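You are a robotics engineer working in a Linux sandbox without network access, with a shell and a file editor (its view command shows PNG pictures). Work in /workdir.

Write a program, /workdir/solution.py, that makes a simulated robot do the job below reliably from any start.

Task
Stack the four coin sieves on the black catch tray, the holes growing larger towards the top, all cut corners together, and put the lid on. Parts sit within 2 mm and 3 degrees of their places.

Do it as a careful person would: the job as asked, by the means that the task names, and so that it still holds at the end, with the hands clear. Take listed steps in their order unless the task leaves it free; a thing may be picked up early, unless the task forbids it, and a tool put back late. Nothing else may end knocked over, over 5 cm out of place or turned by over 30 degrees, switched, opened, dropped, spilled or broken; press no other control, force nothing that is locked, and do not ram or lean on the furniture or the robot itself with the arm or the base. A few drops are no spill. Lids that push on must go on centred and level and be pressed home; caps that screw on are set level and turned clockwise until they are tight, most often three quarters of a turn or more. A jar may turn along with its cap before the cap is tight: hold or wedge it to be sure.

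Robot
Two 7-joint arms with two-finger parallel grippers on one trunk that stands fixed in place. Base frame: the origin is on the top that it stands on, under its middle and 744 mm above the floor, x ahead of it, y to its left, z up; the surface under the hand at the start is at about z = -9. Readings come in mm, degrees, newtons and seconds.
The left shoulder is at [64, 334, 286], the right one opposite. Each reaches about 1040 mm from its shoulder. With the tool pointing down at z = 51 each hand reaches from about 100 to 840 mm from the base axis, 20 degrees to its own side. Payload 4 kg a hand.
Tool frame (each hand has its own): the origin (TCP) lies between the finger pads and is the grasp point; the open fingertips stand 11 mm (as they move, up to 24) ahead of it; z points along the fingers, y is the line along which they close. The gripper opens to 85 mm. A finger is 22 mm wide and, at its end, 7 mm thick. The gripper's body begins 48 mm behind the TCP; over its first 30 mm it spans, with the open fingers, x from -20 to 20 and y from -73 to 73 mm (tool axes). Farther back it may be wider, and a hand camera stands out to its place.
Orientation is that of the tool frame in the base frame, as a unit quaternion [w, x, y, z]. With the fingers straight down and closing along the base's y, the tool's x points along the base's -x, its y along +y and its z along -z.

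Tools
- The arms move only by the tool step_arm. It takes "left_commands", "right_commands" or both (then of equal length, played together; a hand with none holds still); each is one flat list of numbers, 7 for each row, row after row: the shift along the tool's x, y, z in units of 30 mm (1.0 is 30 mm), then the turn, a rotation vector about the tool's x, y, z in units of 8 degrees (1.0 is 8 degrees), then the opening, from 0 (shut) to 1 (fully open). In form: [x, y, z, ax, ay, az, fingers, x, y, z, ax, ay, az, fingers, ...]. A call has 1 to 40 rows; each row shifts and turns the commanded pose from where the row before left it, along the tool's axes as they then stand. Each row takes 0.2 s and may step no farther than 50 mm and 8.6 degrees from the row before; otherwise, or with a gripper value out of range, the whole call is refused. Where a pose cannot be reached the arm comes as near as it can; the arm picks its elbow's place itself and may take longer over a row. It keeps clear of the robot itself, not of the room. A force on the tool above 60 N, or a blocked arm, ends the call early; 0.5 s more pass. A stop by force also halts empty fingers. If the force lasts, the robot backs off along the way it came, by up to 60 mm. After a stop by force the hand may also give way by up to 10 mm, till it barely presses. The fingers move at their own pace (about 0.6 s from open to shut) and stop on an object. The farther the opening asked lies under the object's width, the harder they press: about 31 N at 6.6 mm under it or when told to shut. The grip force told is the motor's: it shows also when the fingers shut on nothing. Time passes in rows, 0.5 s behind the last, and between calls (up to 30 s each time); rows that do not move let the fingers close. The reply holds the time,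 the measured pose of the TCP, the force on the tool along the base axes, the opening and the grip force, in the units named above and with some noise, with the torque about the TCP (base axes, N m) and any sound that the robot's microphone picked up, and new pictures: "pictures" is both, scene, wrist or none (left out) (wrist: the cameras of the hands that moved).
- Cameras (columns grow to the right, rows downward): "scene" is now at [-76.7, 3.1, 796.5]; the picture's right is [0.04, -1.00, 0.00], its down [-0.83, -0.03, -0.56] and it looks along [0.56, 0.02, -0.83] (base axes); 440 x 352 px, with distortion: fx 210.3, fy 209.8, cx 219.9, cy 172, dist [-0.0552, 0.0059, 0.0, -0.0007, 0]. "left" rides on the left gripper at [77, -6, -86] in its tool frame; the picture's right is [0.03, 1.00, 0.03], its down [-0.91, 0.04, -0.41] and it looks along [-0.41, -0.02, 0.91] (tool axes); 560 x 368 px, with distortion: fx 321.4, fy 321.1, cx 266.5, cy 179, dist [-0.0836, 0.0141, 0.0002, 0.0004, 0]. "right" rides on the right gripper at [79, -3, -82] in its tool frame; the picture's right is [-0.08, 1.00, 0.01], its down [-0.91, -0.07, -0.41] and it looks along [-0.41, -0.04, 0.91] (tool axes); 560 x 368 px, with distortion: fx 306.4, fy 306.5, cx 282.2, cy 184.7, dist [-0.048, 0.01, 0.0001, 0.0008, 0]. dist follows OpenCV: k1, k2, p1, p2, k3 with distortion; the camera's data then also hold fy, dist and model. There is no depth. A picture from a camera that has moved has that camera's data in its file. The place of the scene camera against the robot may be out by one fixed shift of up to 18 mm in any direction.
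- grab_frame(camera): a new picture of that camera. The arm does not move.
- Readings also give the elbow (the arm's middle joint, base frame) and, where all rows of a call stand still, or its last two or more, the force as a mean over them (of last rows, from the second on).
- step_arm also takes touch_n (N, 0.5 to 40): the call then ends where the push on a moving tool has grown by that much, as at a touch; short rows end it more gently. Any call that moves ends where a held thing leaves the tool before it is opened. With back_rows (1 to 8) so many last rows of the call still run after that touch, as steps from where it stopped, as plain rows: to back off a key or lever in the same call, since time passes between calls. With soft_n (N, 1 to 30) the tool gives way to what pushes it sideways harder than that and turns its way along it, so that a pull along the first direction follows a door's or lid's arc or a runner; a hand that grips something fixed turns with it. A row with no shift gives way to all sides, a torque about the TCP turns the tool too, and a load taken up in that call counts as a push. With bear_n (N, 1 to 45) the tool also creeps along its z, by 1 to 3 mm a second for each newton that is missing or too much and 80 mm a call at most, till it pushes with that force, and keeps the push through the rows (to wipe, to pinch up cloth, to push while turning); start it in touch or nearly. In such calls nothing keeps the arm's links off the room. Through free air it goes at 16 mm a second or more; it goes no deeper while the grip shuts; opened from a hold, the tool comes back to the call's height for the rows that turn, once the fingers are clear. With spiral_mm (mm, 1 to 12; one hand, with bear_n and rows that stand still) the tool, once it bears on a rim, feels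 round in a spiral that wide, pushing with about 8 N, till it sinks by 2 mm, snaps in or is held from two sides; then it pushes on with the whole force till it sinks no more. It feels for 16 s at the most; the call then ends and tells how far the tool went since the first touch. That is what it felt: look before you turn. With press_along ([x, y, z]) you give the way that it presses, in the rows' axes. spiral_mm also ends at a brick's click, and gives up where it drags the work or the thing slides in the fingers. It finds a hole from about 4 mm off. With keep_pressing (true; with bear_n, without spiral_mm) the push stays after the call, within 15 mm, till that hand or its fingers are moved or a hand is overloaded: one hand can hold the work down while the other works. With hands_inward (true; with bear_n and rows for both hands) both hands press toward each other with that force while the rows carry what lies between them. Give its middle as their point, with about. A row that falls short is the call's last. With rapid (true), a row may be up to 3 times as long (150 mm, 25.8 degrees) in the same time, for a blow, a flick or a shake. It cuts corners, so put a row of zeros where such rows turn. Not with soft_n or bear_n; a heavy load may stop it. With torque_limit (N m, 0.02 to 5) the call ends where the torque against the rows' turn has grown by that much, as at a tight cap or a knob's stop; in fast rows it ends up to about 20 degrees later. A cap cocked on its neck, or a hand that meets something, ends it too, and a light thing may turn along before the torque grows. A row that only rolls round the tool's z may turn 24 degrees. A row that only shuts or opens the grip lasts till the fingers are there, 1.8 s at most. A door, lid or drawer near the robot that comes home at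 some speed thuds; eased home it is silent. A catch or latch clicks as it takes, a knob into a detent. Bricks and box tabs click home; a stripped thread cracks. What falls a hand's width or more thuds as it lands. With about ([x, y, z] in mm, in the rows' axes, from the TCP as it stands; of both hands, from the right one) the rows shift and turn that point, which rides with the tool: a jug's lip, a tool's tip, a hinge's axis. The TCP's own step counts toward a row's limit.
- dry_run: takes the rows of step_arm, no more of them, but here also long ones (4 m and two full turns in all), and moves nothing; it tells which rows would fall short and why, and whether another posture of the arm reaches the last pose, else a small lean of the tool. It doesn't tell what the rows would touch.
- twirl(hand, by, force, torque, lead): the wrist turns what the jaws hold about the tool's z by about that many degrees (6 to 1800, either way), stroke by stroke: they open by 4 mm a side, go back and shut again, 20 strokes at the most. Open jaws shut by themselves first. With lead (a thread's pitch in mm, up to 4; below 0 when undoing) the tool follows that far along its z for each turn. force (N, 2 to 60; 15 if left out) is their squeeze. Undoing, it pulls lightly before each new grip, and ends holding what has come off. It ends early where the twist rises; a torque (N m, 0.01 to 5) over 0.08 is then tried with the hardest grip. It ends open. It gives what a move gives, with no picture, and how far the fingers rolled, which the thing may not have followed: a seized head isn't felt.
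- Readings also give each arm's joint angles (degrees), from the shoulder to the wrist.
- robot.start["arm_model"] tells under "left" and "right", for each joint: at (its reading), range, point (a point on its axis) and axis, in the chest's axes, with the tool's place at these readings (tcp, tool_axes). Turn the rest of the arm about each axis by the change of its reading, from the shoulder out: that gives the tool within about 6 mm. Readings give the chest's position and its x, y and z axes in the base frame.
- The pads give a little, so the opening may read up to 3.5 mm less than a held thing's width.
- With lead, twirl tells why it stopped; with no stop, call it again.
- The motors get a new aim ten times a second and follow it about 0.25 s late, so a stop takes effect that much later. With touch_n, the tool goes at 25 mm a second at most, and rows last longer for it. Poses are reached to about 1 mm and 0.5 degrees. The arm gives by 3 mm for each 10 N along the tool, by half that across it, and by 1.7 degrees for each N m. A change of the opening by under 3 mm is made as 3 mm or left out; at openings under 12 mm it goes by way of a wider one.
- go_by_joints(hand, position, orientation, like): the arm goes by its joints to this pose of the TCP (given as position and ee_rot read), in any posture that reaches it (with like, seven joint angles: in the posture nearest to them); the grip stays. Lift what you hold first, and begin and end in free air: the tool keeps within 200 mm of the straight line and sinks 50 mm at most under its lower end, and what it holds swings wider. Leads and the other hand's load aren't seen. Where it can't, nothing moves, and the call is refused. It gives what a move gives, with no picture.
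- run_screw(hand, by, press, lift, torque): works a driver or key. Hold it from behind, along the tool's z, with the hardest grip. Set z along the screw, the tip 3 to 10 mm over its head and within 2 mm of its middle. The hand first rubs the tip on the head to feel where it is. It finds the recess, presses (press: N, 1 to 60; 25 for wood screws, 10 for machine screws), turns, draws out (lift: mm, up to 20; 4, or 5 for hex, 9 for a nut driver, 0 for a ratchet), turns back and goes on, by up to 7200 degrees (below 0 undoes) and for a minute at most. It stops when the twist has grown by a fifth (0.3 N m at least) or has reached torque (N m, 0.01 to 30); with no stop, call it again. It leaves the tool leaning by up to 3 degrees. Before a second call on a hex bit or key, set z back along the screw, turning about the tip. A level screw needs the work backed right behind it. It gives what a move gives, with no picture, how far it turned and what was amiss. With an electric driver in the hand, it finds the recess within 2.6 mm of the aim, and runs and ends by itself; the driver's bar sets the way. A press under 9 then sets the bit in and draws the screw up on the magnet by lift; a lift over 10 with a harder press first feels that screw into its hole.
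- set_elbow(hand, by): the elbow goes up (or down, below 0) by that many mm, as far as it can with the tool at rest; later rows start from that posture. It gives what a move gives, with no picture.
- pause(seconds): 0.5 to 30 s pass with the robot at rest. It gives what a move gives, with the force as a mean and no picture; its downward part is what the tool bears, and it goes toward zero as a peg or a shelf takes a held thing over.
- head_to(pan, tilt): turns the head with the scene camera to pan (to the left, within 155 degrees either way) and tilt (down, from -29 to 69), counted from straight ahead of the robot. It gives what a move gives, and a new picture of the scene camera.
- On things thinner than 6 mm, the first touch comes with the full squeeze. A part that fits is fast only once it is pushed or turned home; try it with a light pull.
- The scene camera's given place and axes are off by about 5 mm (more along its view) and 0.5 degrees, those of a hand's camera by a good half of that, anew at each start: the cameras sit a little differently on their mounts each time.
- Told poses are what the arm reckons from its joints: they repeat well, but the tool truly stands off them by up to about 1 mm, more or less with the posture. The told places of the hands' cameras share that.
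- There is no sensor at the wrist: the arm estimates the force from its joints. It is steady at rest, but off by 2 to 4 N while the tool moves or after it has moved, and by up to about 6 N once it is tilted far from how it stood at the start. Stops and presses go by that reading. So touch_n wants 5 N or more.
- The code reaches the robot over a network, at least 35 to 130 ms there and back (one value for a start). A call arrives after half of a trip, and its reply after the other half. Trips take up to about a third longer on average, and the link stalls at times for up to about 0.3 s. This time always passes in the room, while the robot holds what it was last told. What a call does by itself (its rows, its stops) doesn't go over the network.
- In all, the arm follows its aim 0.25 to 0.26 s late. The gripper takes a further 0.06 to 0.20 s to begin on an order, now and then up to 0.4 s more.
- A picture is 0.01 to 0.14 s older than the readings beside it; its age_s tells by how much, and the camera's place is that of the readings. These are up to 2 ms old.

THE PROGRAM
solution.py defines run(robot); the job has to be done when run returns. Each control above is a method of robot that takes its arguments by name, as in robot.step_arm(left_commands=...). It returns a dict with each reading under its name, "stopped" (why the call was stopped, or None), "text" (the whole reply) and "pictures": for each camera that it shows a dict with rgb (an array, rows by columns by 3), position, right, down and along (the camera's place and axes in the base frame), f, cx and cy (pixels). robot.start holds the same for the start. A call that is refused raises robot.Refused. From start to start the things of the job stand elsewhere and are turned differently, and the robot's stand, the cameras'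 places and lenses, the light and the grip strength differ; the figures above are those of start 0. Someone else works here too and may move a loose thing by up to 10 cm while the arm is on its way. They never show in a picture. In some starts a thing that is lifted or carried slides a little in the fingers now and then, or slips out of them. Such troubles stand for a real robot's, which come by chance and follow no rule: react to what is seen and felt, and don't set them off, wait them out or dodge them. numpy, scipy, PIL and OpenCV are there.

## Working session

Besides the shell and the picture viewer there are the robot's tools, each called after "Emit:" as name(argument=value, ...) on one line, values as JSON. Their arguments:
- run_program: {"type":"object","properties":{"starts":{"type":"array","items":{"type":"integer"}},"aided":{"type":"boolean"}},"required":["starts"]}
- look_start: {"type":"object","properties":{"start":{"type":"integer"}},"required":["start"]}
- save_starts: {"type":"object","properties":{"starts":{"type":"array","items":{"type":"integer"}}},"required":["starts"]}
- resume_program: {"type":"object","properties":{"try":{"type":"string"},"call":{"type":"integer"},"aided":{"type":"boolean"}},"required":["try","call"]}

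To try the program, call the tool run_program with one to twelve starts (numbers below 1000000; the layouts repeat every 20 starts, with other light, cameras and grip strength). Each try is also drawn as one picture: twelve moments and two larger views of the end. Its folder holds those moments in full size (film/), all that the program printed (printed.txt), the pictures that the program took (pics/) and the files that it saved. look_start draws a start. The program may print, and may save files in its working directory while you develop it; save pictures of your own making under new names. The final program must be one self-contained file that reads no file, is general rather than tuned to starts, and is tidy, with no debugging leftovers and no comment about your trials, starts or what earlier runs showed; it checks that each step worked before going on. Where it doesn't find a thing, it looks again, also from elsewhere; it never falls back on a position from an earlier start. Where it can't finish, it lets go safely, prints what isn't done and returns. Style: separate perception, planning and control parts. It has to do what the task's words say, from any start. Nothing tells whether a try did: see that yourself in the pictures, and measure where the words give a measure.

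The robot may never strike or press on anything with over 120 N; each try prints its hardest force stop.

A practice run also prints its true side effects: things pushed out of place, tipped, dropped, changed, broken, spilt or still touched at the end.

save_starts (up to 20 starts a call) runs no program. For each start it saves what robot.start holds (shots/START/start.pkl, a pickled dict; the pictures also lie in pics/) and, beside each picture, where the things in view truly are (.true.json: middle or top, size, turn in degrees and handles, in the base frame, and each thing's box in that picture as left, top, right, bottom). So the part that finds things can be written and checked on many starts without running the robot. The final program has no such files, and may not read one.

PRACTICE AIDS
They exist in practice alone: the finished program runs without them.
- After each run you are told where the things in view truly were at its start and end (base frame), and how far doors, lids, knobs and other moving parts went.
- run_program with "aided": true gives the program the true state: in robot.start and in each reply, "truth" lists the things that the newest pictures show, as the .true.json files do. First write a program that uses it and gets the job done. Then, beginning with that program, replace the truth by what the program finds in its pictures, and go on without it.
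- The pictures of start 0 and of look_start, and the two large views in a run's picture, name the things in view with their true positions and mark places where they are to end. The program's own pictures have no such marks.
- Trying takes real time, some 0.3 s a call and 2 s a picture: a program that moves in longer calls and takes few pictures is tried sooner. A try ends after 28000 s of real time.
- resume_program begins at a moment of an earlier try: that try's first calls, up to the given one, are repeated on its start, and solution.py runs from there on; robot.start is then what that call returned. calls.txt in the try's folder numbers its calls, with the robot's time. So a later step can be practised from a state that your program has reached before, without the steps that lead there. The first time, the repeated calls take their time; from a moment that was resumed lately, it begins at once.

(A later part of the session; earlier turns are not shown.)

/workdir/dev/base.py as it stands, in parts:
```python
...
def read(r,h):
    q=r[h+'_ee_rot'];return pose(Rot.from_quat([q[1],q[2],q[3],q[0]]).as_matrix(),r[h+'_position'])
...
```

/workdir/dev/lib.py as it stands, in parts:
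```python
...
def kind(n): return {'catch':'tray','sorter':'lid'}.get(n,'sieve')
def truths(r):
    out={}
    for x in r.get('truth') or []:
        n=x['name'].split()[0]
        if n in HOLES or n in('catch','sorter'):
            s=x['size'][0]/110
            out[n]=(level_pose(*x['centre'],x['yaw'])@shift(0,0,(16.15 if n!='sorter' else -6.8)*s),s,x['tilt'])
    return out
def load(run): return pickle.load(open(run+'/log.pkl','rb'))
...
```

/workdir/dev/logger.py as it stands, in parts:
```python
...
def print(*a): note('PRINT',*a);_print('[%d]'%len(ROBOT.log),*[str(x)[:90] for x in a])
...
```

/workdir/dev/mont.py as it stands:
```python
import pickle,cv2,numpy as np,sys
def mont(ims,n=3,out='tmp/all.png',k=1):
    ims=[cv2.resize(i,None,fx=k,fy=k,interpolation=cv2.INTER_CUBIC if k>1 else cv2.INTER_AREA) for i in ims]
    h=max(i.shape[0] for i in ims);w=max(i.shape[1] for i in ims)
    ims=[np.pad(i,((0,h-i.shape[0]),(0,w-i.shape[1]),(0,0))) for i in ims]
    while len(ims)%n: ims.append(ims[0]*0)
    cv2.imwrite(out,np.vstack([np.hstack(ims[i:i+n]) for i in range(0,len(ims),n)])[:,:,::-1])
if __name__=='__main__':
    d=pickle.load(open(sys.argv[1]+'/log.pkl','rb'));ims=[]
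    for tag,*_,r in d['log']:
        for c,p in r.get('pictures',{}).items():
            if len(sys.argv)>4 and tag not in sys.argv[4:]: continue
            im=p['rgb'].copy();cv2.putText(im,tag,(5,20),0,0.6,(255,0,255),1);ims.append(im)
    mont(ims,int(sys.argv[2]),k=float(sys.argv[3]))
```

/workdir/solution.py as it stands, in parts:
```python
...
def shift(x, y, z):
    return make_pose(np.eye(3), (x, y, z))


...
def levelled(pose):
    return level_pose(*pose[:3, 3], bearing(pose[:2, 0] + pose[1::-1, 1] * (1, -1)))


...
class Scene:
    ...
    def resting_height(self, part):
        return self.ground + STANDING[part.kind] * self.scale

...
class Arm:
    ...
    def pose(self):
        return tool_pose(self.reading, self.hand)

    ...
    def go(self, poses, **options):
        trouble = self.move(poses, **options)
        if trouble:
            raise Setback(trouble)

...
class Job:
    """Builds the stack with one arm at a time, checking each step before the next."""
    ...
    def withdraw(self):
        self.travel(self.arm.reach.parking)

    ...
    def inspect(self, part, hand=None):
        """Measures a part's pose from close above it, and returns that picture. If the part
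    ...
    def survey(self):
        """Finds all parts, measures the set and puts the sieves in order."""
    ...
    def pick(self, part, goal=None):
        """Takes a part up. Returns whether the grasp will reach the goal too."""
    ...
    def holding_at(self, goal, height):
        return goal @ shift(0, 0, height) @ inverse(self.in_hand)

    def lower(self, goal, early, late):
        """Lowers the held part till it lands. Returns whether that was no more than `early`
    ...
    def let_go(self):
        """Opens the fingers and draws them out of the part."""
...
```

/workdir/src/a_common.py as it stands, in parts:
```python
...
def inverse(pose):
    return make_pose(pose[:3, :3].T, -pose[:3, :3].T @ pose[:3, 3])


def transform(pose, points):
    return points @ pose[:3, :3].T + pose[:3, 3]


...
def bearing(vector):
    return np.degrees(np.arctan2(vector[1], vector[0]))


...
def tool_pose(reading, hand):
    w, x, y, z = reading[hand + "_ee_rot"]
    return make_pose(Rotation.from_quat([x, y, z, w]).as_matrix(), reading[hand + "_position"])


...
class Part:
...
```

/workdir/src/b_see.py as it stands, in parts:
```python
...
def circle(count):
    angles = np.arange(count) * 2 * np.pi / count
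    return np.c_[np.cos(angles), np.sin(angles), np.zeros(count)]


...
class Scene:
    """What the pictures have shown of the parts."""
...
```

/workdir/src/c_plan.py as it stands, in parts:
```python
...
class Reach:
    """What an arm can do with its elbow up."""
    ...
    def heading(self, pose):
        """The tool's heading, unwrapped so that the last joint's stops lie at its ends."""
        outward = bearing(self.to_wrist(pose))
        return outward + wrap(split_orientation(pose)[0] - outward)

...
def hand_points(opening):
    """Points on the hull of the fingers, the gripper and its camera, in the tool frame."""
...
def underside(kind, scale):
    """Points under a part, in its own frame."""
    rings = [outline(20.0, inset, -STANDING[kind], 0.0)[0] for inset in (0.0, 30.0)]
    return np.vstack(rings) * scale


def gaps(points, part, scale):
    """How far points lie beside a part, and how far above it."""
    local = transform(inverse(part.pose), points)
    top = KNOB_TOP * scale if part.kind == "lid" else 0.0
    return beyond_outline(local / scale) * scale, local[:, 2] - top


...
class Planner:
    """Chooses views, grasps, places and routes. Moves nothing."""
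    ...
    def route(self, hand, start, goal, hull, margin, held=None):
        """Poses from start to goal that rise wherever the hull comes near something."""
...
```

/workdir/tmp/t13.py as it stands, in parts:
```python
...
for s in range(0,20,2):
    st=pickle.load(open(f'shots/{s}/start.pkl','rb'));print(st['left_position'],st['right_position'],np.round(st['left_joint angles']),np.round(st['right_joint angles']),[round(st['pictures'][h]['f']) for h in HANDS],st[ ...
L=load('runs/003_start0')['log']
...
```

```bash
cd /workdir && cat > dev/tr.py <<'E'
import sys;sys.path.insert(0,'/workdir/dev')
import pickle,numpy as np
d=pickle.load(open(sys.argv[1]+'/log.pkl','rb'));last={}
for i,r in enumerate([d['start']]+[x[-1] for x in d['log']]):
    for x in r.get('truth') or []:
        if len(sys.argv)>2 and not any(k in x['name'] for k in sys.argv[2:]): continue
        v=np.r_[x['centre'],x['yaw'],x.get('tilt',0)]
        if x['name'] not in last or abs(v-last[x['name']]).max()>0.6:
            print(i,x['name'],v.round(1).tolist(),x['size'] if x['name'] not in last else '');last[x['name']]=v
E
python3 dev/tr.py runs/009_start2 tray pad | head -50
```

```text
0 catch tray [450.0, 52.0, 9.0, -16.0, 4.0] [113.0, 113.0, 33.0]
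0 grey desk pad [403.0, -110.0, -8.0, 168.0, 0.0] [604.0, 314.0, 4.0]
35 catch tray [450.0, 52.0, 21.0, -16.0, 4.0] 
36 catch tray [445.0, 24.0, 10.0, -16.0, 3.0] 
36 grey desk pad [401.0, -113.0, -8.0, 168.0, 0.0] 
37 catch tray [445.0, 23.0, 10.0, -17.0, 3.0] 
37 grey desk pad [401.0, -114.0, -8.0, 168.0, 0.0] 
39 catch tray [445.0, 23.0, 9.0, -17.0, 4.0] 
55 catch tray [446.0, 24.0, 9.0, -17.0, 4.0] 
59 catch tray [445.0, 24.0, 10.0, -17.0, 2.0] 
60 catch tray [445.0, 24.0, 9.0, -17.0, 4.0] 
64 catch tray [445.0, 24.0, 10.0, -17.0, 3.0] 
65 catch tray [445.0, 23.0, 10.0, -16.0, 1.0] 
66 catch tray [445.0, 24.0, 9.0, -16.0, 4.0] 
70 catch tray [445.0, 24.0, 9.0, -16.0, 3.0] 
71 catch tray [444.0, 23.0, 10.0, -16.0, 0.0] 
72 catch tray [444.0, 23.0, 9.0, -16.0, 4.0] 
123 catch tray [444.0, 22.0, 10.0, -16.0, 1.0] 
124 catch tray [444.0, 23.0, 9.0, -16.0, 4.0] 
161 catch tray [444.0, 22.0, 10.0, -15.0, 1.0] 
162 catch tray [445.0, 22.0, 9.0, -15.0, 4.0] 
167 catch tray [445.0, 21.0, 10.0, -15.0, 1.0] 
168 catch tray [445.0, 22.0, 9.0, -15.0, 4.0] 
173 catch tray [445.0, 22.0, 10.0, -15.0, 1.0] 
174 catch tray [445.0, 22.0, 9.0, -15.0, 4.0] 
205 catch tray [445.0, 22.0, 10.0, -15.0, 2.0] 
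206 catch tray [445.0, 22.0, 9.0, -15.0, 4.0] 
211 catch tray [445.0, 22.0, 10.0, -15.0, 1.0] 
212 catch tray [446.0, 23.0, 9.0, -15.0, 4.0] 
225 catch tray [446.0, 22.0, 9.0, -15.0, 4.0] 
249 catch tray [445.0, 21.0, 10.0, -15.0, 0.0] 
250 catch tray [446.0, 23.0, 9.0, -15.0, 4.0] 
262 catch tray [446.0, 22.0, 9.0, -15.0, 4.0] 
263 catch tray [445.0, 22.0, 9.0, -15.0, 4.0] 
287 catch tray [445.0, 21.0, 10.0, -15.0, 0.0] 
288 catch tray [445.0, 22.0, 9.0, -15.0, 4.0] 
325 catch tray [445.0, 22.0, 9.0, -15.0, 3.0] 
326 catch tray [445.0, 22.0, 9.0, -15.0, 4.0] 
331 catch tray [445.0, 22.0, 10.0, -15.0, 2.0] 
332 catch tray [446.0, 22.0, 9.0, -15.0, 4.0] 
337 catch tray [445.0, 21.0, 10.0, -15.0, 1.0] 
338 catch tray [445.0, 22.0, 9.0, -15.0, 4.0] 
351 catch tray [446.0, 22.0, 9.0, -15.0, 4.0] 
398 catch tray [445.0, 22.0, 9.0, -15.0, 4.0] 
399 catch tray [445.0, 21.0, 11.0, -15.0, 1.0] 
400 catch tray [444.0, 23.0, 9.0, -15.0, 4.0] 
405 catch tray [444.0, 22.0, 10.0, -15.0, 0.0] 
406 catch tray [444.0, 23.0, 9.0, -15.0, 4.0] 
443 catch tray [445.0, 22.0, 10.0, -15.0, 2.0] 
444 catch tray [445.0, 23.0, 9.0, -15.0, 4.0] 
```

```bash
cd /workdir && cat > tmp/t20.py <<'E'
import json,glob,numpy as np
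rows=[]
for s in range(20):
    f=glob.glob(f'shots/{s}/**/*scene*.true.json',recursive=True)[0]
    d=json.load(open(f)); d=d if isinstance(d,list) else d.get('things',d)
    pad=[x for x in d if 'pad' in x['name']][0]
    a=np.radians(pad['yaw']);R=np.array([[np.cos(a),np.sin(a)],[-np.sin(a),np.cos(a)]])
    for x in d:
        if x is pad or x['size'][0]>130 or x['size'][0]<100: continue
        l=R@(np.array(x['centre'][:2])-pad['centre'][:2]);m=np.array(pad['size'][:2])/2-abs(l)
        rows.append((m.min(),s,x['name'],m.round(0).tolist(),x['tilt'],round((x['yaw']-pad['yaw'])%90),pad['size']))
for r in sorted(rows)[:45]: print(r[1:])
E
python3 tmp/t20.py; python3 dev/tr.py runs/009_start8 tray pad; python3 dev/tr.py runs/009_start1 tray pad;python3 dev/tr.py runs/008_start0 tray pad
```

```text
(15, 'blue coin sieve', [64.0, -24.0], 2, 18, [591.0, 326.0, 4.0])
(16, 'catch tray', [306.0, -17.0], 4, 19, [627.0, 309.0, 4.0])
(11, 'red coin sieve', [62.0, -16.0], 3, 79, [591.0, 305.0, 4.0])
(2, 'sorter lid', [269.0, -15.0], 3, 67, [604.0, 314.0, 4.0])
(2, 'catch tray', [290.0, -11.0], 4, 86, [604.0, 314.0, 4.0])
(11, 'sorter lid', [120.0, -8.0], 3, 18, [591.0, 305.0, 4.0])
(16, 'blue coin sieve', [152.0, -7.0], 4, 87, [627.0, 309.0, 4.0])
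(11, 'yellow coin sieve', [263.0, -7.0], 4, 88, [591.0, 305.0, 4.0])
(10, 'blue coin sieve', [106.0, -6.0], 3, 72, [607.0, 312.0, 4.0])
(10, 'red coin sieve', [120.0, -6.0], 3, 52, [607.0, 312.0, 4.0])
(10, 'green coin sieve', [129.0, -5.0], 3, 25, [607.0, 312.0, 4.0])
(13, 'sorter lid', [306.0, -3.0], 3, 27, [617.0, 320.0, 4.0])
(5, 'sorter lid', [290.0, -3.0], 4, 6, [602.0, 320.0, 4.0])
(8, 'catch tray', [257.0, -3.0], 4, 12, [596.0, 327.0, 4.0])
(0, 'catch tray', [300.0, -1.0], 5, 43, [611.0, 307.0, 4.0])
(6, 'green coin sieve', [101.0, -1.0], 3, 30, [631.0, 310.0, 4.0])
(5, 'yellow coin sieve', [58.0, -1.0], 4, 87, [602.0, 320.0, 4.0])
(11, 'green coin sieve', [104.0, 2.0], 0, 73, [591.0, 305.0, 4.0])
(1, 'catch tray', [257.0, 2.0], 0, 67, [625.0, 309.0, 4.0])
(0, 'green coin sieve', [136.0, 4.0], 0, 87, [611.0, 307.0, 4.0])
(18, 'sorter lid', [118.0, 8.0], 0, 5, [614.0, 307.0, 4.0])
(12, 'sorter lid', [263.0, 8.0], 0, 43, [614.0, 320.0, 4.0])
(14, 'catch tray', [255.0, 9.0], 0, 73, [620.0, 316.0, 4.0])
(19, 'yellow coin sieve', [297.0, 9.0], 0, 88, [618.0, 318.0, 4.0])
(14, 'yellow coin sieve', [306.0, 11.0], 0, 46, [620.0, 316.0, 4.0])
(19, 'catch tray', [269.0, 11.0], 0, 20, [618.0, 318.0, 4.0])
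(8, 'yellow coin sieve', [11.0, 70.0], 0, 64, [596.0, 327.0, 4.0])
(9, 'green coin sieve', [118.0, 12.0], 0, 0, [612.0, 312.0, 4.0])
(3, 'green coin sieve', [123.0, 12.0], 0, 24, [631.0, 315.0, 4.0])
(14, 'green coin sieve', [148.0, 12.0], 0, 73, [620.0, 316.0, 4.0])
(18, 'yellow coin sieve', [78.0, 14.0], 0, 47, [614.0, 307.0, 4.0])
(12, 'red coin sieve', [119.0, 15.0], 0, 2, [614.0, 320.0, 4.0])
(0, 'blue coin sieve', [88.0, 15.0], 0, 6, [611.0, 307.0, 4.0])
(14, 'blue coin sieve', [102.0, 17.0], 0, 87, [620.0, 316.0, 4.0])
(6, 'sorter lid', [282.0, 18.0], 0, 31, [631.0, 310.0, 4.0])
(3, 'sorter lid', [310.0, 19.0], 0, 21, [631.0, 315.0, 4.0])
(1, 'blue coin sieve', [141.0, 19.0], 0, 30, [625.0, 309.0, 4.0])
(18, 'blue coin sieve', [73.0, 19.0], 0, 46, [614.0, 307.0, 4.0])
(1, 'green coin sieve', [134.0, 20.0], 0, 1, [625.0, 309.0, 4.0])
(10, 'yellow coin sieve', [83.0, 21.0], 0, 32, [607.0, 312.0, 4.0])
(18, 'catch tray', [304.0, 22.0], 0, 60, [614.0, 307.0, 4.0])
(7, 'catch tray', [239.0, 22.0], 0, 53, [596.0, 323.0, 4.0])
(12, 'catch tray', [298.0, 22.0], 0, 5, [614.0, 320.0, 4.0])
(0, 'red coin sieve', [111.0, 23.0], 0, 9, [611.0, 307.0, 4.0])
(14, 'red coin sieve', [23.0, 56.0], 0, 65, [620.0, 316.0, 4.0])
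0 catch tray [513.0, 96.0, 15.0, -84.0, 4.0] [114.0, 114.0, 33.0]
0 grey desk pad [455.0, -65.0, -2.0, 174.0, 0.0] [596.0, 327.0, 4.0]
31 catch tray [513.0, 96.0, 18.0, -83.0, 0.0] 
32 catch tray [512.0, 96.0, 32.0, -83.0, 0.0] 
33 catch tray [510.0, 66.0, 35.0, -84.0, 0.0] 
34 catch tray [509.0, 66.0, 33.0, -83.0, 0.0] 
35 catch tray [509.0, 66.0, 17.0, -83.0, 0.0] 
56 catch tray [510.0, 66.0, 17.0, -83.0, 0.0] 
0 catch tray [467.0, -115.0, 12.0, -26.0, 0.0] [108.0, 108.0, 32.0]
0 grey desk pad [530.0, 34.0, -6.0, -3.0, 0.0] [625.0, 309.0, 4.0]
28 catch tray [467.0, -114.0, 12.0, -26.0, 0.0] 
29 catch tray [467.0, -114.0, 24.0, -27.0, 0.0] 
30 catch tray [468.0, -89.0, 25.0, -26.0, 0.0] 
31 catch tray [469.0, -89.0, 25.0, -26.0, 0.0] 
32 catch tray [469.0, -90.0, 12.0, -26.0, 0.0] 
33 catch tray [469.0, -89.0, 12.0, -26.0, 0.0] 
52 catch tray [469.0, -90.0, 12.0, -26.0, 1.0] 
53 catch tray [469.0, -90.0, 12.0, -26.0, 0.0] 
72 catch tray [469.0, -89.0, 12.0, -26.0, 0.0] 
0 catch tray [520.0, 164.0, 11.0, 47.0, 5.0] [110.0, 110.0, 32.0]
0 grey desk pad [525.0, 9.0, -7.0, -176.0, 0.0] [611.0, 307.0, 4.0]
37 catch tray [521.0, 164.0, 14.0, 47.0, 3.0] 
38 catch tray [520.0, 164.0, 24.0, 47.0, 3.0] 
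39 catch tray [522.0, 132.0, 26.0, 47.0, 3.0] 
40 catch tray [522.0, 132.0, 25.0, 47.0, 4.0] 
41 catch tray [522.0, 132.0, 13.0, 47.0, 4.0] 
41 grey desk pad [525.0, 10.0, -7.0, -176.0, 0.0] 
42 catch tray [523.0, 131.0, 11.0, 47.0, 0.0] 
61 catch tray [522.0, 131.0, 11.0, 47.0, 0.0] 
76 grey desk pad [525.0, 9.0, -7.0, -176.0, 0.0] 
```

```bash
cd /workdir && cat > dev/show.py <<'E'
import sys;sys.path.insert(0,'/workdir/dev')
import pickle,numpy as np,cv2
from mont import mont
d=pickle.load(open(sys.argv[1]+'/log.pkl','rb'));ims=[]
for i in map(int,sys.argv[4:]):
    tag,*_,r=d['log'][i-1]
    for c,p in r['pictures'].items():
        im=p['rgb'].copy();cv2.putText(im,'%d %s'%(i,tag),(5,15),0,0.45,(255,0,255),1);ims.append(im)
mont(ims,int(sys.argv[2]),k=float(sys.argv[3]))
E
python3 dev/show.py runs/009_start2 2 1.2 29 43 85 128
```

```text
(no output)
```

View /workdir/tmp/all.png

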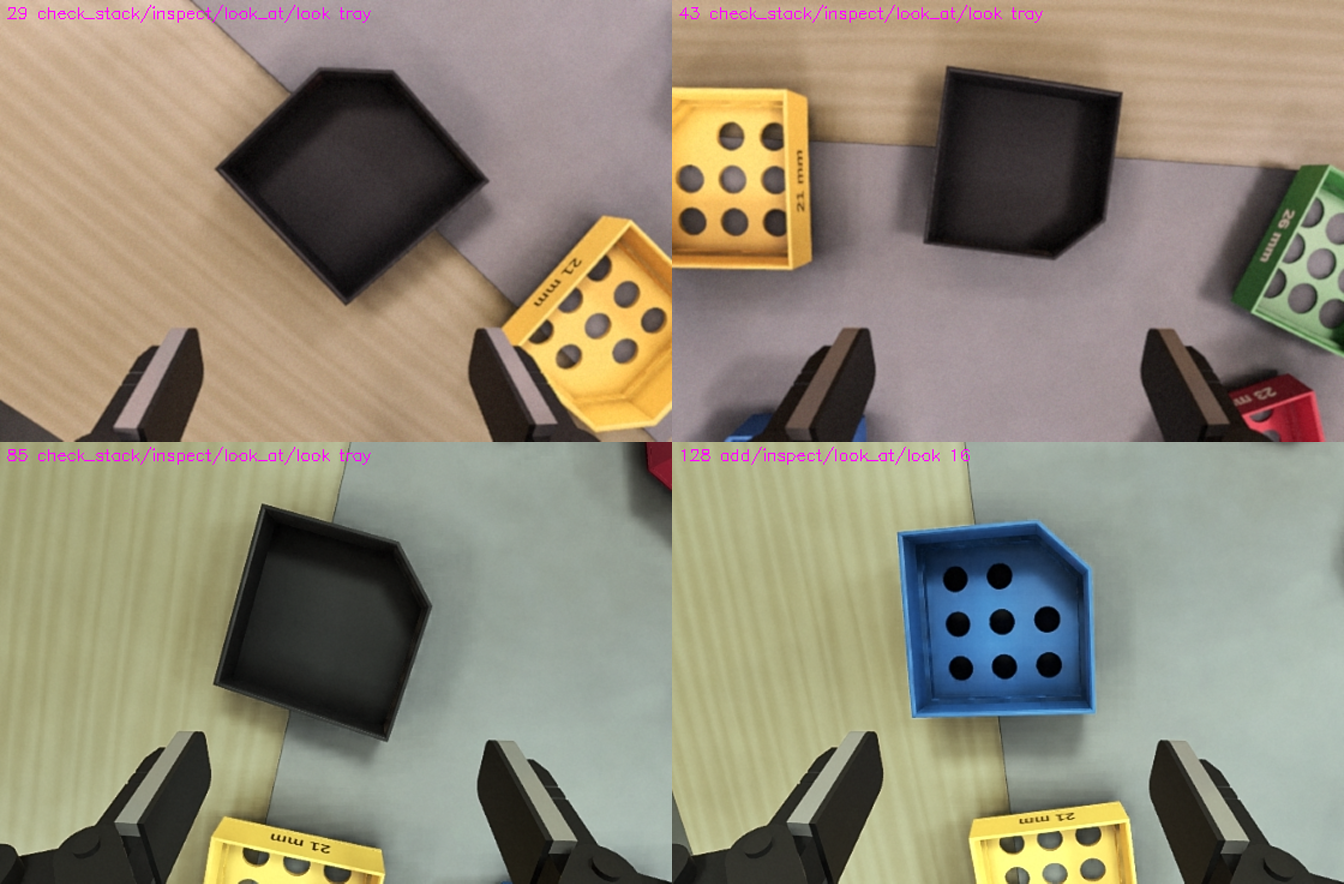

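```bash
cd /workdir && cut -c1-170 runs/009_start5/notes.txt | grep -v "travel" | grep -E "\*|PRINT|dry_run|REFUSED|set_aside|go_by" | head -90; python3 dev/tr.py runs/009_start5 tray pad
```

```text
[1] go_by_joints survey/park  r 7.9 [459.0, -616.3, 245.4] 85.2 [-36  27   0  81   0  70   0] 
[2] go_by_joints survey/park  l 16.1 [462.0, 616.9, 245.9] 85.2 [-35  27   1  81   0  71   1] 
[5]       * add_overview sieve with 21 mm holes lid
[8]       * add_overview sieve with 21 mm holes lid sieve with 17 mm holes tray
[11]       * add_overview sieve with 21 mm holes lid sieve with 17 mm holes tray sieve with 19 mm holes
[14]       * add_overview sieve with 21 mm holes lid sieve with 17 mm holes tray sieve with 19 mm holes
[17]       * add_overview sieve with 21 mm holes lid sieve with 17 mm holes tray sieve with 19 mm holes
[21]       * add_overview sieve with 21 mm holes lid sieve with 17 mm holes tray sieve with 19 mm holes
[25]       * add_overview sieve with 21 mm holes lid sieve with 17 mm holes tray sieve with 19 mm holes sieve with 24 mm holes
[25]       * measure_set 113.5 ground -1.9 [21.0, 0.0, 16.8, 0.0, 19.0, 23.6]
[28]       * locate sieve with 24 mm holes m1.00 v1.00 s5 c0.90 [202.6 105.2  30.8] yaw 92.9 tilt 0.4
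[31]       * locate sieve with 21 mm holes m1.00 v1.00 s5 c0.91 [223.9 -30.5  30.3] yaw 144.9 tilt 0.5
[34]       * locate sieve with 19 mm holes m1.00 v1.00 s5 c0.91 [ 666.1 -111.4   30.3] yaw 86.9 tilt 4.2
[37]       * locate sieve with 17 mm holes m1.00 v1.00 s5 c0.85 [667.4 150.7  29.6] yaw -91.9 tilt 0.3
[37]       * measure_set 113.7 ground -3.4 [21.2, 0.0, 16.6, 0.0, 19.2, 24.0]
[40]       * locate tray m0.91 v1.00 s5 c0.94 [410.3 -15.9  29. ] yaw -2.1 tilt 0.1
[40]       * mat_edge_by (array([1.  , 0.03, 0.  ]), np.float64(57.0))
[44]       * locate sieve with 17 mm holes m1.00 v1.00 s5 c0.79 [667.9 150.2  29.5] yaw -92.3 tilt 0.2
[47]       * follow sieve with 17 mm holes True m0.98 v0.84 s5 c0.95 [668.  150.3  30.1] yaw -92.3 tilt 0.1 [-0.14  0.08  0.62  0.07  0.02 -0.07]
[51]       * find_held sieve with 17 mm holes m0.94 [ 0.44 -0.15  0.95 -0.06 -0.13 -0.2 ]
[53]       * find_held sieve with 17 mm holes m0.96 [-0.29 -0.28 -0.45  0.38 -0.06 -0.32]
[53]       * follow tray True m0.99 v0.53 s3 c0.00 [409.8 -16.5  29.1] yaw -2.7 tilt 0.0 [-0.5  -0.64  0.02  0.01  0.01 -0.54]
[56]       * lower True [ 0.16 -0.48  0.3   0.2   0.04 -0.25]
[61]       * locate sieve with 17 mm holes m1.00 v1.00 s5 c0.89 [409.5 -16.6  54.8] yaw -2.7 tilt 0.4
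[65]       * locate sieve with 19 mm holes m1.00 v1.00 s5 c0.90 [ 666.1 -111.3   29.6] yaw 86.9 tilt 4.1
[68]       * follow sieve with 19 mm holes True m0.98 v0.88 s5 c0.89 [ 666.  -110.1   30.3] yaw 87.0 tilt 4.1 [ 1.22  0.19  0.63 -0.13 -0.    0.18]
[72]       * find_held sieve with 19 mm holes m0.96 [ 0.89  0.53  0.01 -0.25 -0.47  0.27]
[74]       * find_held sieve with 19 mm holes m0.87 [-0.12  0.24  0.08  0.26 -0.01 -0.15]
[74]       * follow sieve with 17 mm holes True m0.98 v0.88 s4 c0.93 [408.8 -15.8  55.5] yaw -2.2 tilt 0.0 [-0.66  0.79  0.73  0.   -0.04  0.46]
[77]       * lower False [ 0.11  0.47  5.55  0.13 -0.13  0.04]
[80]       * find_held sieve with 19 mm holes m0.90 [-0.07 -0.46 -5.14  0.08 -0.25  0.05]
[80]       * follow sieve with 17 mm holes True m1.00 v0.67 s3 c0.90 [408.7 -15.8  55.4] yaw -2.1 tilt 0.1 [-0.12 -0.06 -0.07 -0.01 -0.07  0.14]
[83]       * lower True [ 0.25  0.06  0.39  0.09 -0.27 -0.16]
[88]       * locate sieve with 19 mm holes m1.00 v1.00 s5 c0.94 [409.4 -16.4  81.6] yaw -1.8 tilt 0.2
[92]       * locate sieve with 21 mm holes m1.00 v1.00 s5 c0.97 [223.5 -30.4  30. ] yaw 144.4 tilt 0.2
[95]       * follow sieve with 21 mm holes True m0.99 v0.86 s4 c0.90 [223.8 -30.1  30.4] yaw 144.5 tilt 0.1 [-0.11 -0.41  0.36 -0.02 -0.13  0.01]
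[99]       * find_held sieve with 21 mm holes m0.93 [-0.5   0.23  0.13  0.12 -0.3  -0.12]
[101]       * find_held sieve with 21 mm holes m0.95 [ -0.91  -0.09 -10.27   0.57  -1.55  -0.03]
[101]       * follow sieve with 19 mm holes True m1.00 v0.73 s3 c-0.59 [413.5 -17.1  82.2] yaw 1.2 tilt 0.0 [ 4.15 -0.48  0.6  -0.   -0.01  3.06]
[104]       * lower True [-0.31 -0.36  1.34  0.02 -0.13 -0.12]
[109]       * locate sieve with 21 mm holes m0.91 v1.00 s5 c0.97 [413.5 -17.8 108.3] yaw 1.0 tilt 0.4
[113]       * locate sieve with 24 mm holes m1.00 v1.00 s5 c0.92 [202.6 105.3  29.9] yaw 92.9 tilt 0.5
[116]       * follow sieve with 24 mm holes True m1.00 v0.92 s5 c0.65 [202.8 105.8  29.7] yaw 93.1 tilt 0.2 [ 0.48 -0.16 -0.19  0.1  -0.17  0.16]
[120]       * find_held sieve with 24 mm holes m0.90 [-0.24 -0.4  -0.93 -0.03 -0.36  0.21]
[122]       * find_held sieve with 24 mm holes m0.92 [-0.05  0.22 -3.25 -0.4   0.06 -0.17]
[122]       * follow sieve with 21 mm holes True m0.99 v0.77 s5 c0.70 [413.  -17.1 109.2] yaw 1.5 tilt 0.2 [-0.46  0.65  0.92  0.16 -0.06  0.51]
[125]       * lower False [ 0.68  0.32  6.49  0.3   0.09 -0.01]
[128]       * find_held sieve with 24 mm holes m0.95 [-0.06  0.26 -7.06 -0.22 -0.41  0.12]
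[128]       * follow sieve with 21 mm holes True m0.96 v0.75 s4 c0.96 [412.8 -16.6 109.2] yaw 1.7 tilt 0.1 [-0.25  0.5   0.03  0.1   0.01  0.16]
[131]       * lower True [ 0.4   0.84 -0.57  0.17 -0.07 -0.06]
[136]       * locate sieve with 24 mm holes m1.00 v1.00 s5 c0.84 [413.3 -15.7 134.8] yaw 1.6 tilt 0.3
[139]       * locate lid m1.00 v1.00 s5 c0.89 [412.6 214.    5.3] yaw 96.0 tilt 3.9
[142]       * follow lid True m1.00 v0.83 s5 c0.89 [412.6 213.2   5.6] yaw 96.0 tilt 3.9 [-0.74  0.07  0.25  0.11  0.04  0.09]
[146]       * find_held lid m1.00 [ 0.4   0.39  0.39  0.3   0.16 -0.15]
[148]       * find_held lid m1.00 [-0.27 -0.03 -0.3  -0.33  0.73  0.13]
[148]       * follow sieve with 24 mm holes True m0.97 v0.64 s4 c-0.67 [413.2 -15.7 134.6] yaw 1.8 tilt 0.1 [-0.18 -0.04 -0.22 -0.02  0.05  0.21]
[151]       * lower True [-0.04 -0.39  0.67 -0.08 -0.09  0.07]
[156]       * locate lid m1.00 v1.00 s5 c0.91 [412.4 -17.1 137.7] yaw 1.6 tilt 0.5
[157] PRINT Done: the sieves are stacked on the tray and the lid is on.
0 catch tray [410.0, -15.0, 14.0, -2.0, 0.0] [113.0, 113.0, 33.0]
0 grey desk pad [424.0, 51.0, -4.0, 0.0, 0.0] [602.0, 320.0, 4.0]
100 catch tray [412.0, -17.0, 14.0, 2.0, 0.0] 
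104 catch tray [412.0, -17.0, 14.0, 1.0, 0.0] 
131 catch tray [413.0, -17.0, 14.0, 1.0, 0.0] 
```

```bash
cd /workdir && grep -h "\* lower" runs/009_start[1345678]/notes.txt runs/008*/notes.txt | cut -c1-100 | awk '{$1="";print}' | sort | head -70; grep -c dry_run runs/009_*/notes.txt; grep -h cpu runs/009_*/notes.txt
```

```text
 * lower False [ 0.11 0.47 5.55 0.13 -0.13 0.04]
 * lower False [ 0.68 0.32 6.49 0.3 0.09 -0.01]
 * lower False [ 0.69 0.37 6.69 0.05 -0.09 0.1 ]
 * lower False [-0.04 -0.45 4.08 0.22 0.69 -0.03]
 * lower True [ 0.04 -0.27 0.35 0.24 0.16 -0.19]
 * lower True [ 0.04 -0.4 -0.12 -0.04 -0.03 0.05]
 * lower True [ 0.04 0.21 -0.64 0.13 0.05 -0.06]
 * lower True [ 0.08 1.05 0.88 -0.08 0.09 -0.34]
 * lower True [ 0.14 0.37 0.34 0.05 -0.07 -0.03]
 * lower True [ 0.16 -0.48 0.3 0.2 0.04 -0.25]
 * lower True [ 0.17 0.08 -1.21 0.25 0.13 -0.06]
 * lower True [ 0.21 -0.05 -1.02 -0.1 0.06 0.18]
 * lower True [ 0.25 0.06 0.39 0.09 -0.27 -0.16]
 * lower True [ 0.26 0.36 0.1 -0.31 -0.27 -0.14]
 * lower True [ 0.28 0.62 0.54 0.28 0.05 -0.11]
 * lower True [ 0.29 -0.03 0.14 -0.09 -0.25 -0.06]
 * lower True [ 0.36 -0. 1.17 0.02 -0.37 -0.36]
 * lower True [ 0.37 -0.34 1.64 -0.01 0.17 -0.15]
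 * lower True [ 0.39 -0.21 0.39 -0.03 -0.24 -0.09]
 * lower True [ 0.39 -0.77 0.03 -0.12 -0.13 0.22]
 * lower True [ 0.4 -0.35 -0.55 -0.1 0.44 0.32]
 * lower True [ 0.4 0.84 -0.57 0.17 -0.07 -0.06]
 * lower True [ 0.45 -0.51 0.54 -0.21 -0.25 0.02]
 * lower True [ 0.45 0.07 0.59 -0.14 -0.13 -0.28]
 * lower True [ 0.49 0.15 -0.49 -0.03 0.09 -0.17]
 * lower True [ 0.57 0.11 -1.07 -0.44 0.19 -0.09]
 * lower True [ 0.59 0.27 0.37 0.14 -0.3 -0.04]
 * lower True [ 0.6 -0.42 1.58 -0.07 -0.09 0.04]
 * lower True [ 0.6 -1.07 1.04 -0.06 -0.03 0.09]
 * lower True [ 0.64 0.7 -0.03 0.37 -0.14 -0.11]
 * lower True [ 1.03 0.56 -0.08 -0.11 -0.09 0.06]
 * lower True [ 1.05 0.1 0.12 -0.23 -0.23 -0.05]
 * lower True [-0.04 -0.39 0.67 -0.08 -0.09 0.07]
 * lower True [-0.05 -0.54 -0.36 0.08 -0.08 -0.16]
 * lower True [-0.07 -0.14 -0.23 0.39 -0.08 0.09]
 * lower True [-0.09 0.3 -0.48 0.11 0.14 -0.14]
 * lower True [-0.3 -0.72 1.16 0.08 0.04 -0.1 ]
 * lower True [-0.31 -0.36 1.34 0.02 -0.13 -0.12]
 * lower True [-0.31 0.04 -1.35 0.14 0.71 0.25]
 * lower True [-0.38 -0.4 -0.33 0.02 0.04 0.04]
 * lower True [-0.38 0.8 0.49 -0.17 0.04 -0.17]
 * lower True [-0.42 -0.22 -0.1 0.5 0.09 -0.24]
 * lower True [-0.44 -0.28 -0.09 0.01 -0.05 0.03]
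 * lower True [-0.47 -0.19 0.67 -0.09 0.02 0.09]
 * lower True [-0.47 0.02 -0.2 -0.17 0.08 -0.25]
 * lower True [-0.53 -0.17 -5.84 0.01 0.11 0.19]
 * lower True [-0.6 0.51 -0.53 -0.11 -0.06 -0.1 ]
 * lower True [-0.74 -0.39 0.62 -0.33 0.12 -0.27]
 * lower True [-0.83 0.28 -1.27 -0.17 -0.19 0.19]
 * lower True [-0.85 0.44 -0.69 0.22 0.01 -0.14]
 * lower True [-1.13 0.13 -1.09 0.14 0.38 -0.17]
 * lower True [0.6 0.52 0.41 0.49 0.16 0.07]
runs/009_start1/notes.txt:0
runs/009_start2/notes.txt:0
runs/009_start3/notes.txt:0
runs/009_start4/notes.txt:0
runs/009_start5/notes.txt:0
runs/009_start6/notes.txt:0
runs/009_start7/notes.txt:0
runs/009_start8/notes.txt:0
[140] cpu 12.337225424
[508] cpu 35.920905954000006
[129] cpu 14.095097174000001
[127] cpu 12.771993461000001
[157] cpu 20.545462206
[129] cpu 14.251681958999999
[159] cpu 14.13423439
[149] cpu 14.368051184
```

```bash
cd /workdir && grep -E "^\[(9[4-9]|10[0-4])\]" runs/009_start5/notes.txt | cut -c1-170; grep -E "^ *100\b" runs/009_start5/calls.txt | cut -c1-600; python3 - <<'E'
import sys;sys.path.insert(0,'dev')
from lib import *
d=load('runs/009_start5')
for i in (98,99,100,101):
    r=d['log'][i-1][-1];print(i,[ (n,brief) for n,brief in ((k,(v[0][:3,3].round(0),round(bearing(v[0][:3,0])),v[2])) for k,v in truths(r).items()) if n in('red','yellow','green')])
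h='left' if 'left' in open('runs/009_start5/calls.txt').read().split('\n')[100] else 'right'
R=Reach(d['start'],h)
a,b=tool_pose(d['log'][98][-1],h),tool_pose(d['log'][99][-1],h)
sc=Scene();sc.scale=113.7/110;sc.ground=-3.4
T=truths(d['log'][98][-1]);T0=truths(d['log'][87][-1]);T={**truths(d['start']),**T0,**T}
P={k:Part(kind(k),v[0]) for k,v in T.items()};sc.parts=list(P.values())
pl=Planner(sc,{h:R});ih=inverse(a)@P['red'].pose
hull=np.vstack([hand_points(3),transform(ih,underside('sieve',sc.scale))])
for p in [a]+pl.route(h,a,b,hull,24,P['red']):
    bs,ab=gaps(transform(p,hull),P['yellow'],sc.scale)
    print(p[:3,3],R.heading(p).round(),(p@ih)[:3,3],np.maximum(bs,ab).min().round(1))
E
```

```text
[94]  add/pick/take/travel 21 l 187.8 [191.1, -76.1, 75.5] 24.0 [ 57  36 -20 108  18  39 -53] 
[95]  add/pick/take/look 21 l 188.5 [191.3, -75.2, 75.0] 24.0 [ 58  36 -20 108  18  39 -53] 
[95]       * follow sieve with 21 mm holes True m0.99 v0.86 s4 c0.90 [223.8 -30.1  30.4] yaw 144.5 tilt 0.1 [-0.11 -0.41  0.36 -0.02 -0.13  0.01]
[96]  add/pick/take 21 l 190.7 [191.4, -75.2, 34.2] 24.0 [ 59  40 -17 109  20  32 -55] 
[97]  add/pick/take/grip 21 l 191.9 [191.3, -75.0, 34.3] 2.8 [ 59  40 -17 109  20  32 -55] 
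[98]  add/pick/take 21 l 192.8 [191.5, -75.5, 46.2] 2.8 [ 58  39 -19 109  21  34 -56] 
[99]  add/put_on_stack/look_at_held/look 21 l 193.6 [191.4, -75.7, 46.3] 2.8 [ 58  39 -19 109  21  34 -56] 
[99]       * find_held sieve with 21 mm holes m0.93 [-0.5   0.23  0.13  0.12 -0.3  -0.12]
[100]  add/put_on_stack/travel 21 l 199.1 [429.2, -42.1, 145.9] 2.8 [ 15  51 -59  82  45  71 102] 
[101]  add/put_on_stack/look_at_held/look 21 l 199.8 [429.2, -42.1, 145.7] 2.8 [ 15  51 -59  82  45  71 103] 
[101]       * find_held sieve with 21 mm holes m0.95 [ -0.91  -0.09 -10.27   0.57  -1.55  -0.03]
[101]       * follow sieve with 19 mm holes True m1.00 v0.73 s3 c-0.59 [413.5 -17.1  82.2] yaw 1.2 tilt 0.0 [ 4.15 -0.48  0.6  -0.   -0.01  3.06]
[102]  add/put_on_stack/travel 21 l 201.2 [414.5, 38.6, 157.5] 2.8 [  1  46 -64  94  42  67 102] 
[103]  add/put_on_stack/lower 21 l 202.8 [413.3, 37.4, 132.4] 2.8 [  2  48 -62  96  44  64 101] 
[104]  add/put_on_stack/lower 21 l 204.7 [413.8, 37.9, 123.8] 2.8 [  3  48 -61  97  45  63 100] stopped in row 7 (left hand): the force on the tool changed by as much as 
[104]       * lower True [-0.31 -0.36  1.34  0.02 -0.13 -0.12]
100 199.1 s step_arm
98 [('yellow', (array([409., -16.,  84.]), -2, 0)), ('red', (array([224., -30.,  43.]), 145, 0)), ('green', (array([203., 106.,  31.]), 93, 0))]
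99 [('yellow', (array([409., -16.,  84.]), -2, 0)), ('red', (array([224., -31.,  43.]), 145, 0)), ('green', (array([203., 106.,  31.]), 93, 0))]
100 [('yellow', (array([413., -16.,  84.]), 2, 0)), ('red', (array([427., -97., 132.]), -1, 1)), ('green', (array([203., 106.,  31.]), 93, 0))]
101 [('yellow', (array([413., -16.,  84.]), 2, 0)), ('red', (array([427., -97., 132.]), -2, 2)), ('green', (array([203., 106.,  31.]), 93, 0))]
[ 458.  -616.1  244.6] -35.0 [224.   -31.    42.59] 48.9
[ 458.   -616.1   289.99] -35.0 [224.   -31.    87.98] 48.9
[ 458.   -616.1   289.99] -35.0 [224.   -31.    87.98] 48.9
[ 458.  -616.1  244.6] -35.0 [224.   -31.    42.59] 48.9
```

```bash
cd /workdir && cat > tmp/t21.py <<'E'
import sys;sys.path.insert(0,'dev')
from lib import *
d=load('runs/009_start5');h='left'
R=Reach(d['start'],h)
a,b=tool_pose(d['log'][98][-1],h),tool_pose(d['log'][99][-1],h)
sc=Scene();sc.scale=113.7/110;sc.ground=-3.4
T=truths(d['log'][98][-1]);T0=truths(d['log'][87][-1]);T={**truths(d['start']),**T0,**T}
P={k:Part(kind(k),v[0]) for k,v in T.items()};sc.parts=list(P.values())
pl=Planner(sc,{h:R});ih=inverse(a)@P['red'].pose
hull=np.vstack([hand_points(3),transform(ih,underside('sieve',sc.scale))])
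for p in [a]+pl.route(h,a,b,hull,24,P['red']):
    bs,ab=gaps(transform(p,hull),P['yellow'],sc.scale)
    print(p[:3,3],R.heading(p).round(),(p@ih)[:3,3],bs.min().round(),np.maximum(bs,ab).min().round(1))
E
python3 tmp/t21.py
```

```text
[191.4 -75.7  46.3] -35.0 [224.   -31.    42.59] 44.0 44.4
[191.4 -75.7  91.7] -35.0 [224.   -31.    87.99] 44.0 48.9
[201.96 -77.03 144.73] -42.0 [239.73 -36.61 141.01] 32.0 31.5
[212.65 -78.1  144.75] -49.0 [255.03 -42.54 141.02] 16.0 24.0
[223.45 -78.89 144.77] -56.0 [269.83 -48.73 141.03] 2.0 24.0
[234.36 -79.41 144.81] -63.0 [284.05 -55.08 141.05] -0.0 24.0
[245.37 -79.64 144.84] -70.0 [297.64 -61.5  141.07] -5.0 24.0
[256.48 -79.58 144.86] -77.0 [310.56 -67.91 141.09] -13.0 24.0
[267.68 -79.24 144.89] -84.0 [322.77 -74.2  141.11] -25.0 24.0
[278.95 -78.6  144.92] -91.0 [334.25 -80.27 141.13] -25.0 24.0
[290.3  -77.66 144.95] -98.0 [344.98 -86.01 141.15] -28.0 24.0
[301.71 -76.43 144.97] -105.0 [354.98 -91.33 141.18] -29.0 24.0
[313.18 -74.88 144.99] -112.0 [364.26 -96.13 141.2 ] -27.0 24.0
[324.7  -73.03 145.01] -119.0 [ 372.83 -100.3   141.22] -29.0 24.0
[336.26 -70.87 145.02] -126.0 [ 380.73 -103.77  141.24] -33.0 24.0
[347.85 -68.39 145.02] -133.0 [ 388.01 -106.44  141.26] -32.0 24.0
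[359.46 -65.6  145.02] -140.0 [ 394.73 -108.23  141.28] -44.0 24.0
[371.1  -62.49 145.03] -147.0 [ 400.94 -109.08  141.33] -43.0 24.0
[382.74 -59.06 145.06] -154.0 [ 406.72 -108.92  141.39] -47.0 24.0
[394.37 -55.31 145.08] -161.0 [ 412.15 -107.7   141.45] -49.0 24.0
[406.   -51.23 145.09] -167.0 [ 417.3  -105.4   141.51] -49.0 24.0
[417.62 -46.83 145.1 ] -174.0 [ 422.28 -101.97  141.57] -51.0 24.0
[429.2 -42.1 145.9] -181.0 [427.15 -97.4  142.42] -51.0 24.8
[429.2 -42.1 145.9] -181.0 [427.15 -97.4  142.42] -51.0 24.8
```

```bash
cd /workdir && cat > dev/events.py <<'E'
# moves of things that were not in the hand, from the truth that aided runs log
import sys,glob,pickle,numpy as np
for run in sorted(glob.glob('/workdir/runs/%s_*'%sys.argv[1]),key=lambda r:int(r.split('start')[1])):
    d=pickle.load(open(run+'/log.pkl','rb'));last={};out=[];holding=False;near=set()
    for i,(tag,r) in enumerate([('',d['start'])]+[(x[0],x[-1]) for x in d['log']]):
        if 'left_position' not in r: continue
        shut=[h for h in('left','right') if r[h+'_finger_force']>1 or 'let_go' in tag or 'recover' in tag]
        for x in r.get('truth') or []:
            n=x['name'].split()[0];v=np.r_[x['centre'],x['yaw'],x.get('tilt',0)]
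            held=any(np.linalg.norm(v[:3]-r[h+'_position'])<75 and v[2]>r[h+'_position'][2]-40 for h in shut)
            if n in last and not held:
                dv=v-last[n];dv[3]=(dv[3]+180)%360-180
                if abs(dv).max()>float(sys.argv[2] if len(sys.argv)>2 else 2.5): out.append('[%d %s] %s %s'%(i,tag.split('/')[-1].strip(),n,dv.astype(int).tolist()))
            last[n]=v
    print(run.split('/')[-1],'; '.join(out[:12]))
E
python3 dev/events.py 009; python3 dev/events.py 008
```

```text
009_start1 
009_start2 [36 check_stack] blue [-2, -3, 0, 0, 0]; [36 check_stack] yellow [-1, -3, 0, 0, 0]; [36 check_stack] red [-1, -3, 0, 0, 0]; [36 check_stack] green [-1, -4, 0, 0, 0]; [36 check_stack] sorter [-2, -4, 0, 0, 0]; [36 check_stack] grey [-2, -3, 0, 0, 0]; [66 put_on_stack 16] catch [0, 1, -1, 0, 3]; [71 lower 16] catch [-1, -1, 1, 0, -3]; [72 put_on_stack 16] catch [0, 0, -1, 0, 4]; [96 travel 16] blue [46, 47, -13, 16, 0]; [123 lower 16] catch [0, -1, 1, 0, -3]; [124 grip 16] catch [0, 1, -1, 0, 3]
009_start3 
009_start4 
009_start5 [100 travel 21] catch [2, -2, 0, 4, 0]; [100 travel 21] blue [3, -1, 0, 4, 0]; [100 travel 21] yellow [4, 0, 0, 4, 0]
009_start6 
009_start7 [105 travel 24] green [-42, 63, -13, -41, 0]
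009_start8 
008_start0 
008_start9 [77 travel 21] red [-104, -143, 107, -91, 4]; [79 travel 21] red [80, -11, 6, -1, 0]; [80 lower 21] red [1, -1, -24, 0, 0]
```

```bash
cd /workdir && cat > tmp/t22.py <<'E'
import sys;sys.path.insert(0,'dev')
from lib import *
import json
ims=[];names=set()
for s in range(20):
    st=pickle.load(open(f'shots/{s}/start.pkl','rb'));p=st['pictures']['scene'];im=p['rgb'].copy()
    R=np.array([p['right'],p['down'],p['along']])
    for P in [(465,y,z) for y in(616,-616) for z in (0,246)]:
        q=R@(np.array(P)-p['position']);x=q[:2]/q[2];x*=1+p['dist'][0]*(x@x)
        cv2.circle(im,(int(x[0]*p['f']+p['cx']),int(x[1]*p['f']+p['cy'])),4,(255,0,0),-1)
    cv2.putText(im,str(s),(200,20),0,.7,(255,0,255),2);ims.append(im)
    d=json.load(open(glob.glob(f'shots/{s}/**/*scene*.true.json',recursive=True)[0]));d=d if isinstance(d,list) else d['things']
    names|={x['name'] for x in d}
print(names);mont(ims,5,k=0.7)
E
python3 tmp/t22.py
```

```text
{'sorter lid', 'green coin sieve', 'yellow coin sieve', 'red coin sieve', 'grey desk pad', 'catch tray', 'blue coin sieve'}
```

View /workdir/tmp/all.png

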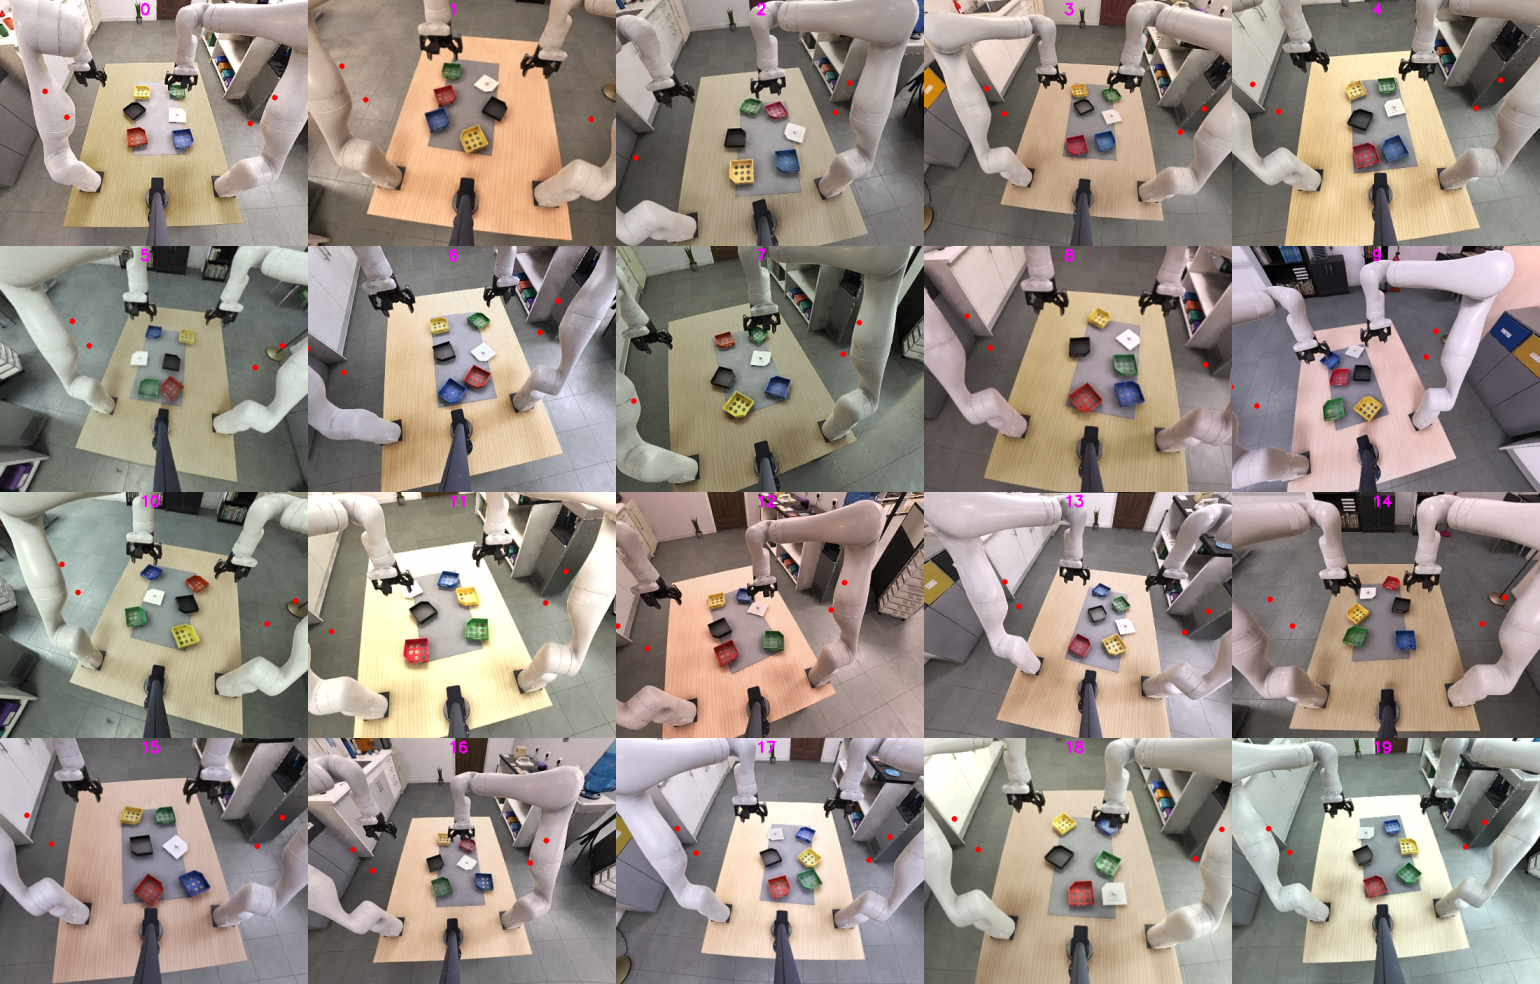

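```bash
cd /workdir && cat > dev/p4.py <<'E'

def run(robot):
    job=Job(robot);job.survey();tray=job.order[0]
    def state():
        T=job.arm.robot.grab_frame(camera='scene')['truth']
        pad=[x for x in T if 'pad' in x['name']][0];t=[x for x in T if 'tray' in x['name']][0]
        a=np.radians(pad['yaw']);n=np.array([-np.sin(a),np.cos(a),0]);l=n@(np.array(t['centre'])-pad['centre'])
        return -n*np.sign(l),pad['size'][1]/2-abs(l),t['tilt']
    out=[]
    for m in (4,8,12,16,20,24,28,75):
        job.inspect(tray);n,now,tilt=state();out.append((round(now),tilt))
        goal=shift(*n*(m-now))@shift(0,0,job.scene.resting_height(tray)-tray.pose[2,3])@levelled(tray.pose)
        for _ in range(4):
            try: job.pick(tray,goal);break
            except Setback: job.inspect(tray)
        job.arm.go([shift(0,0,12)@job.arm.aim,job.holding_at(goal,25.)],stride=10.);job.lower(goal,early=12.,late=7.);job.let_go()
    job.withdraw();print(out,state()[1:])
E
cat src/*.py dev/p4.py > solution.py
```

```text
(no output)
```

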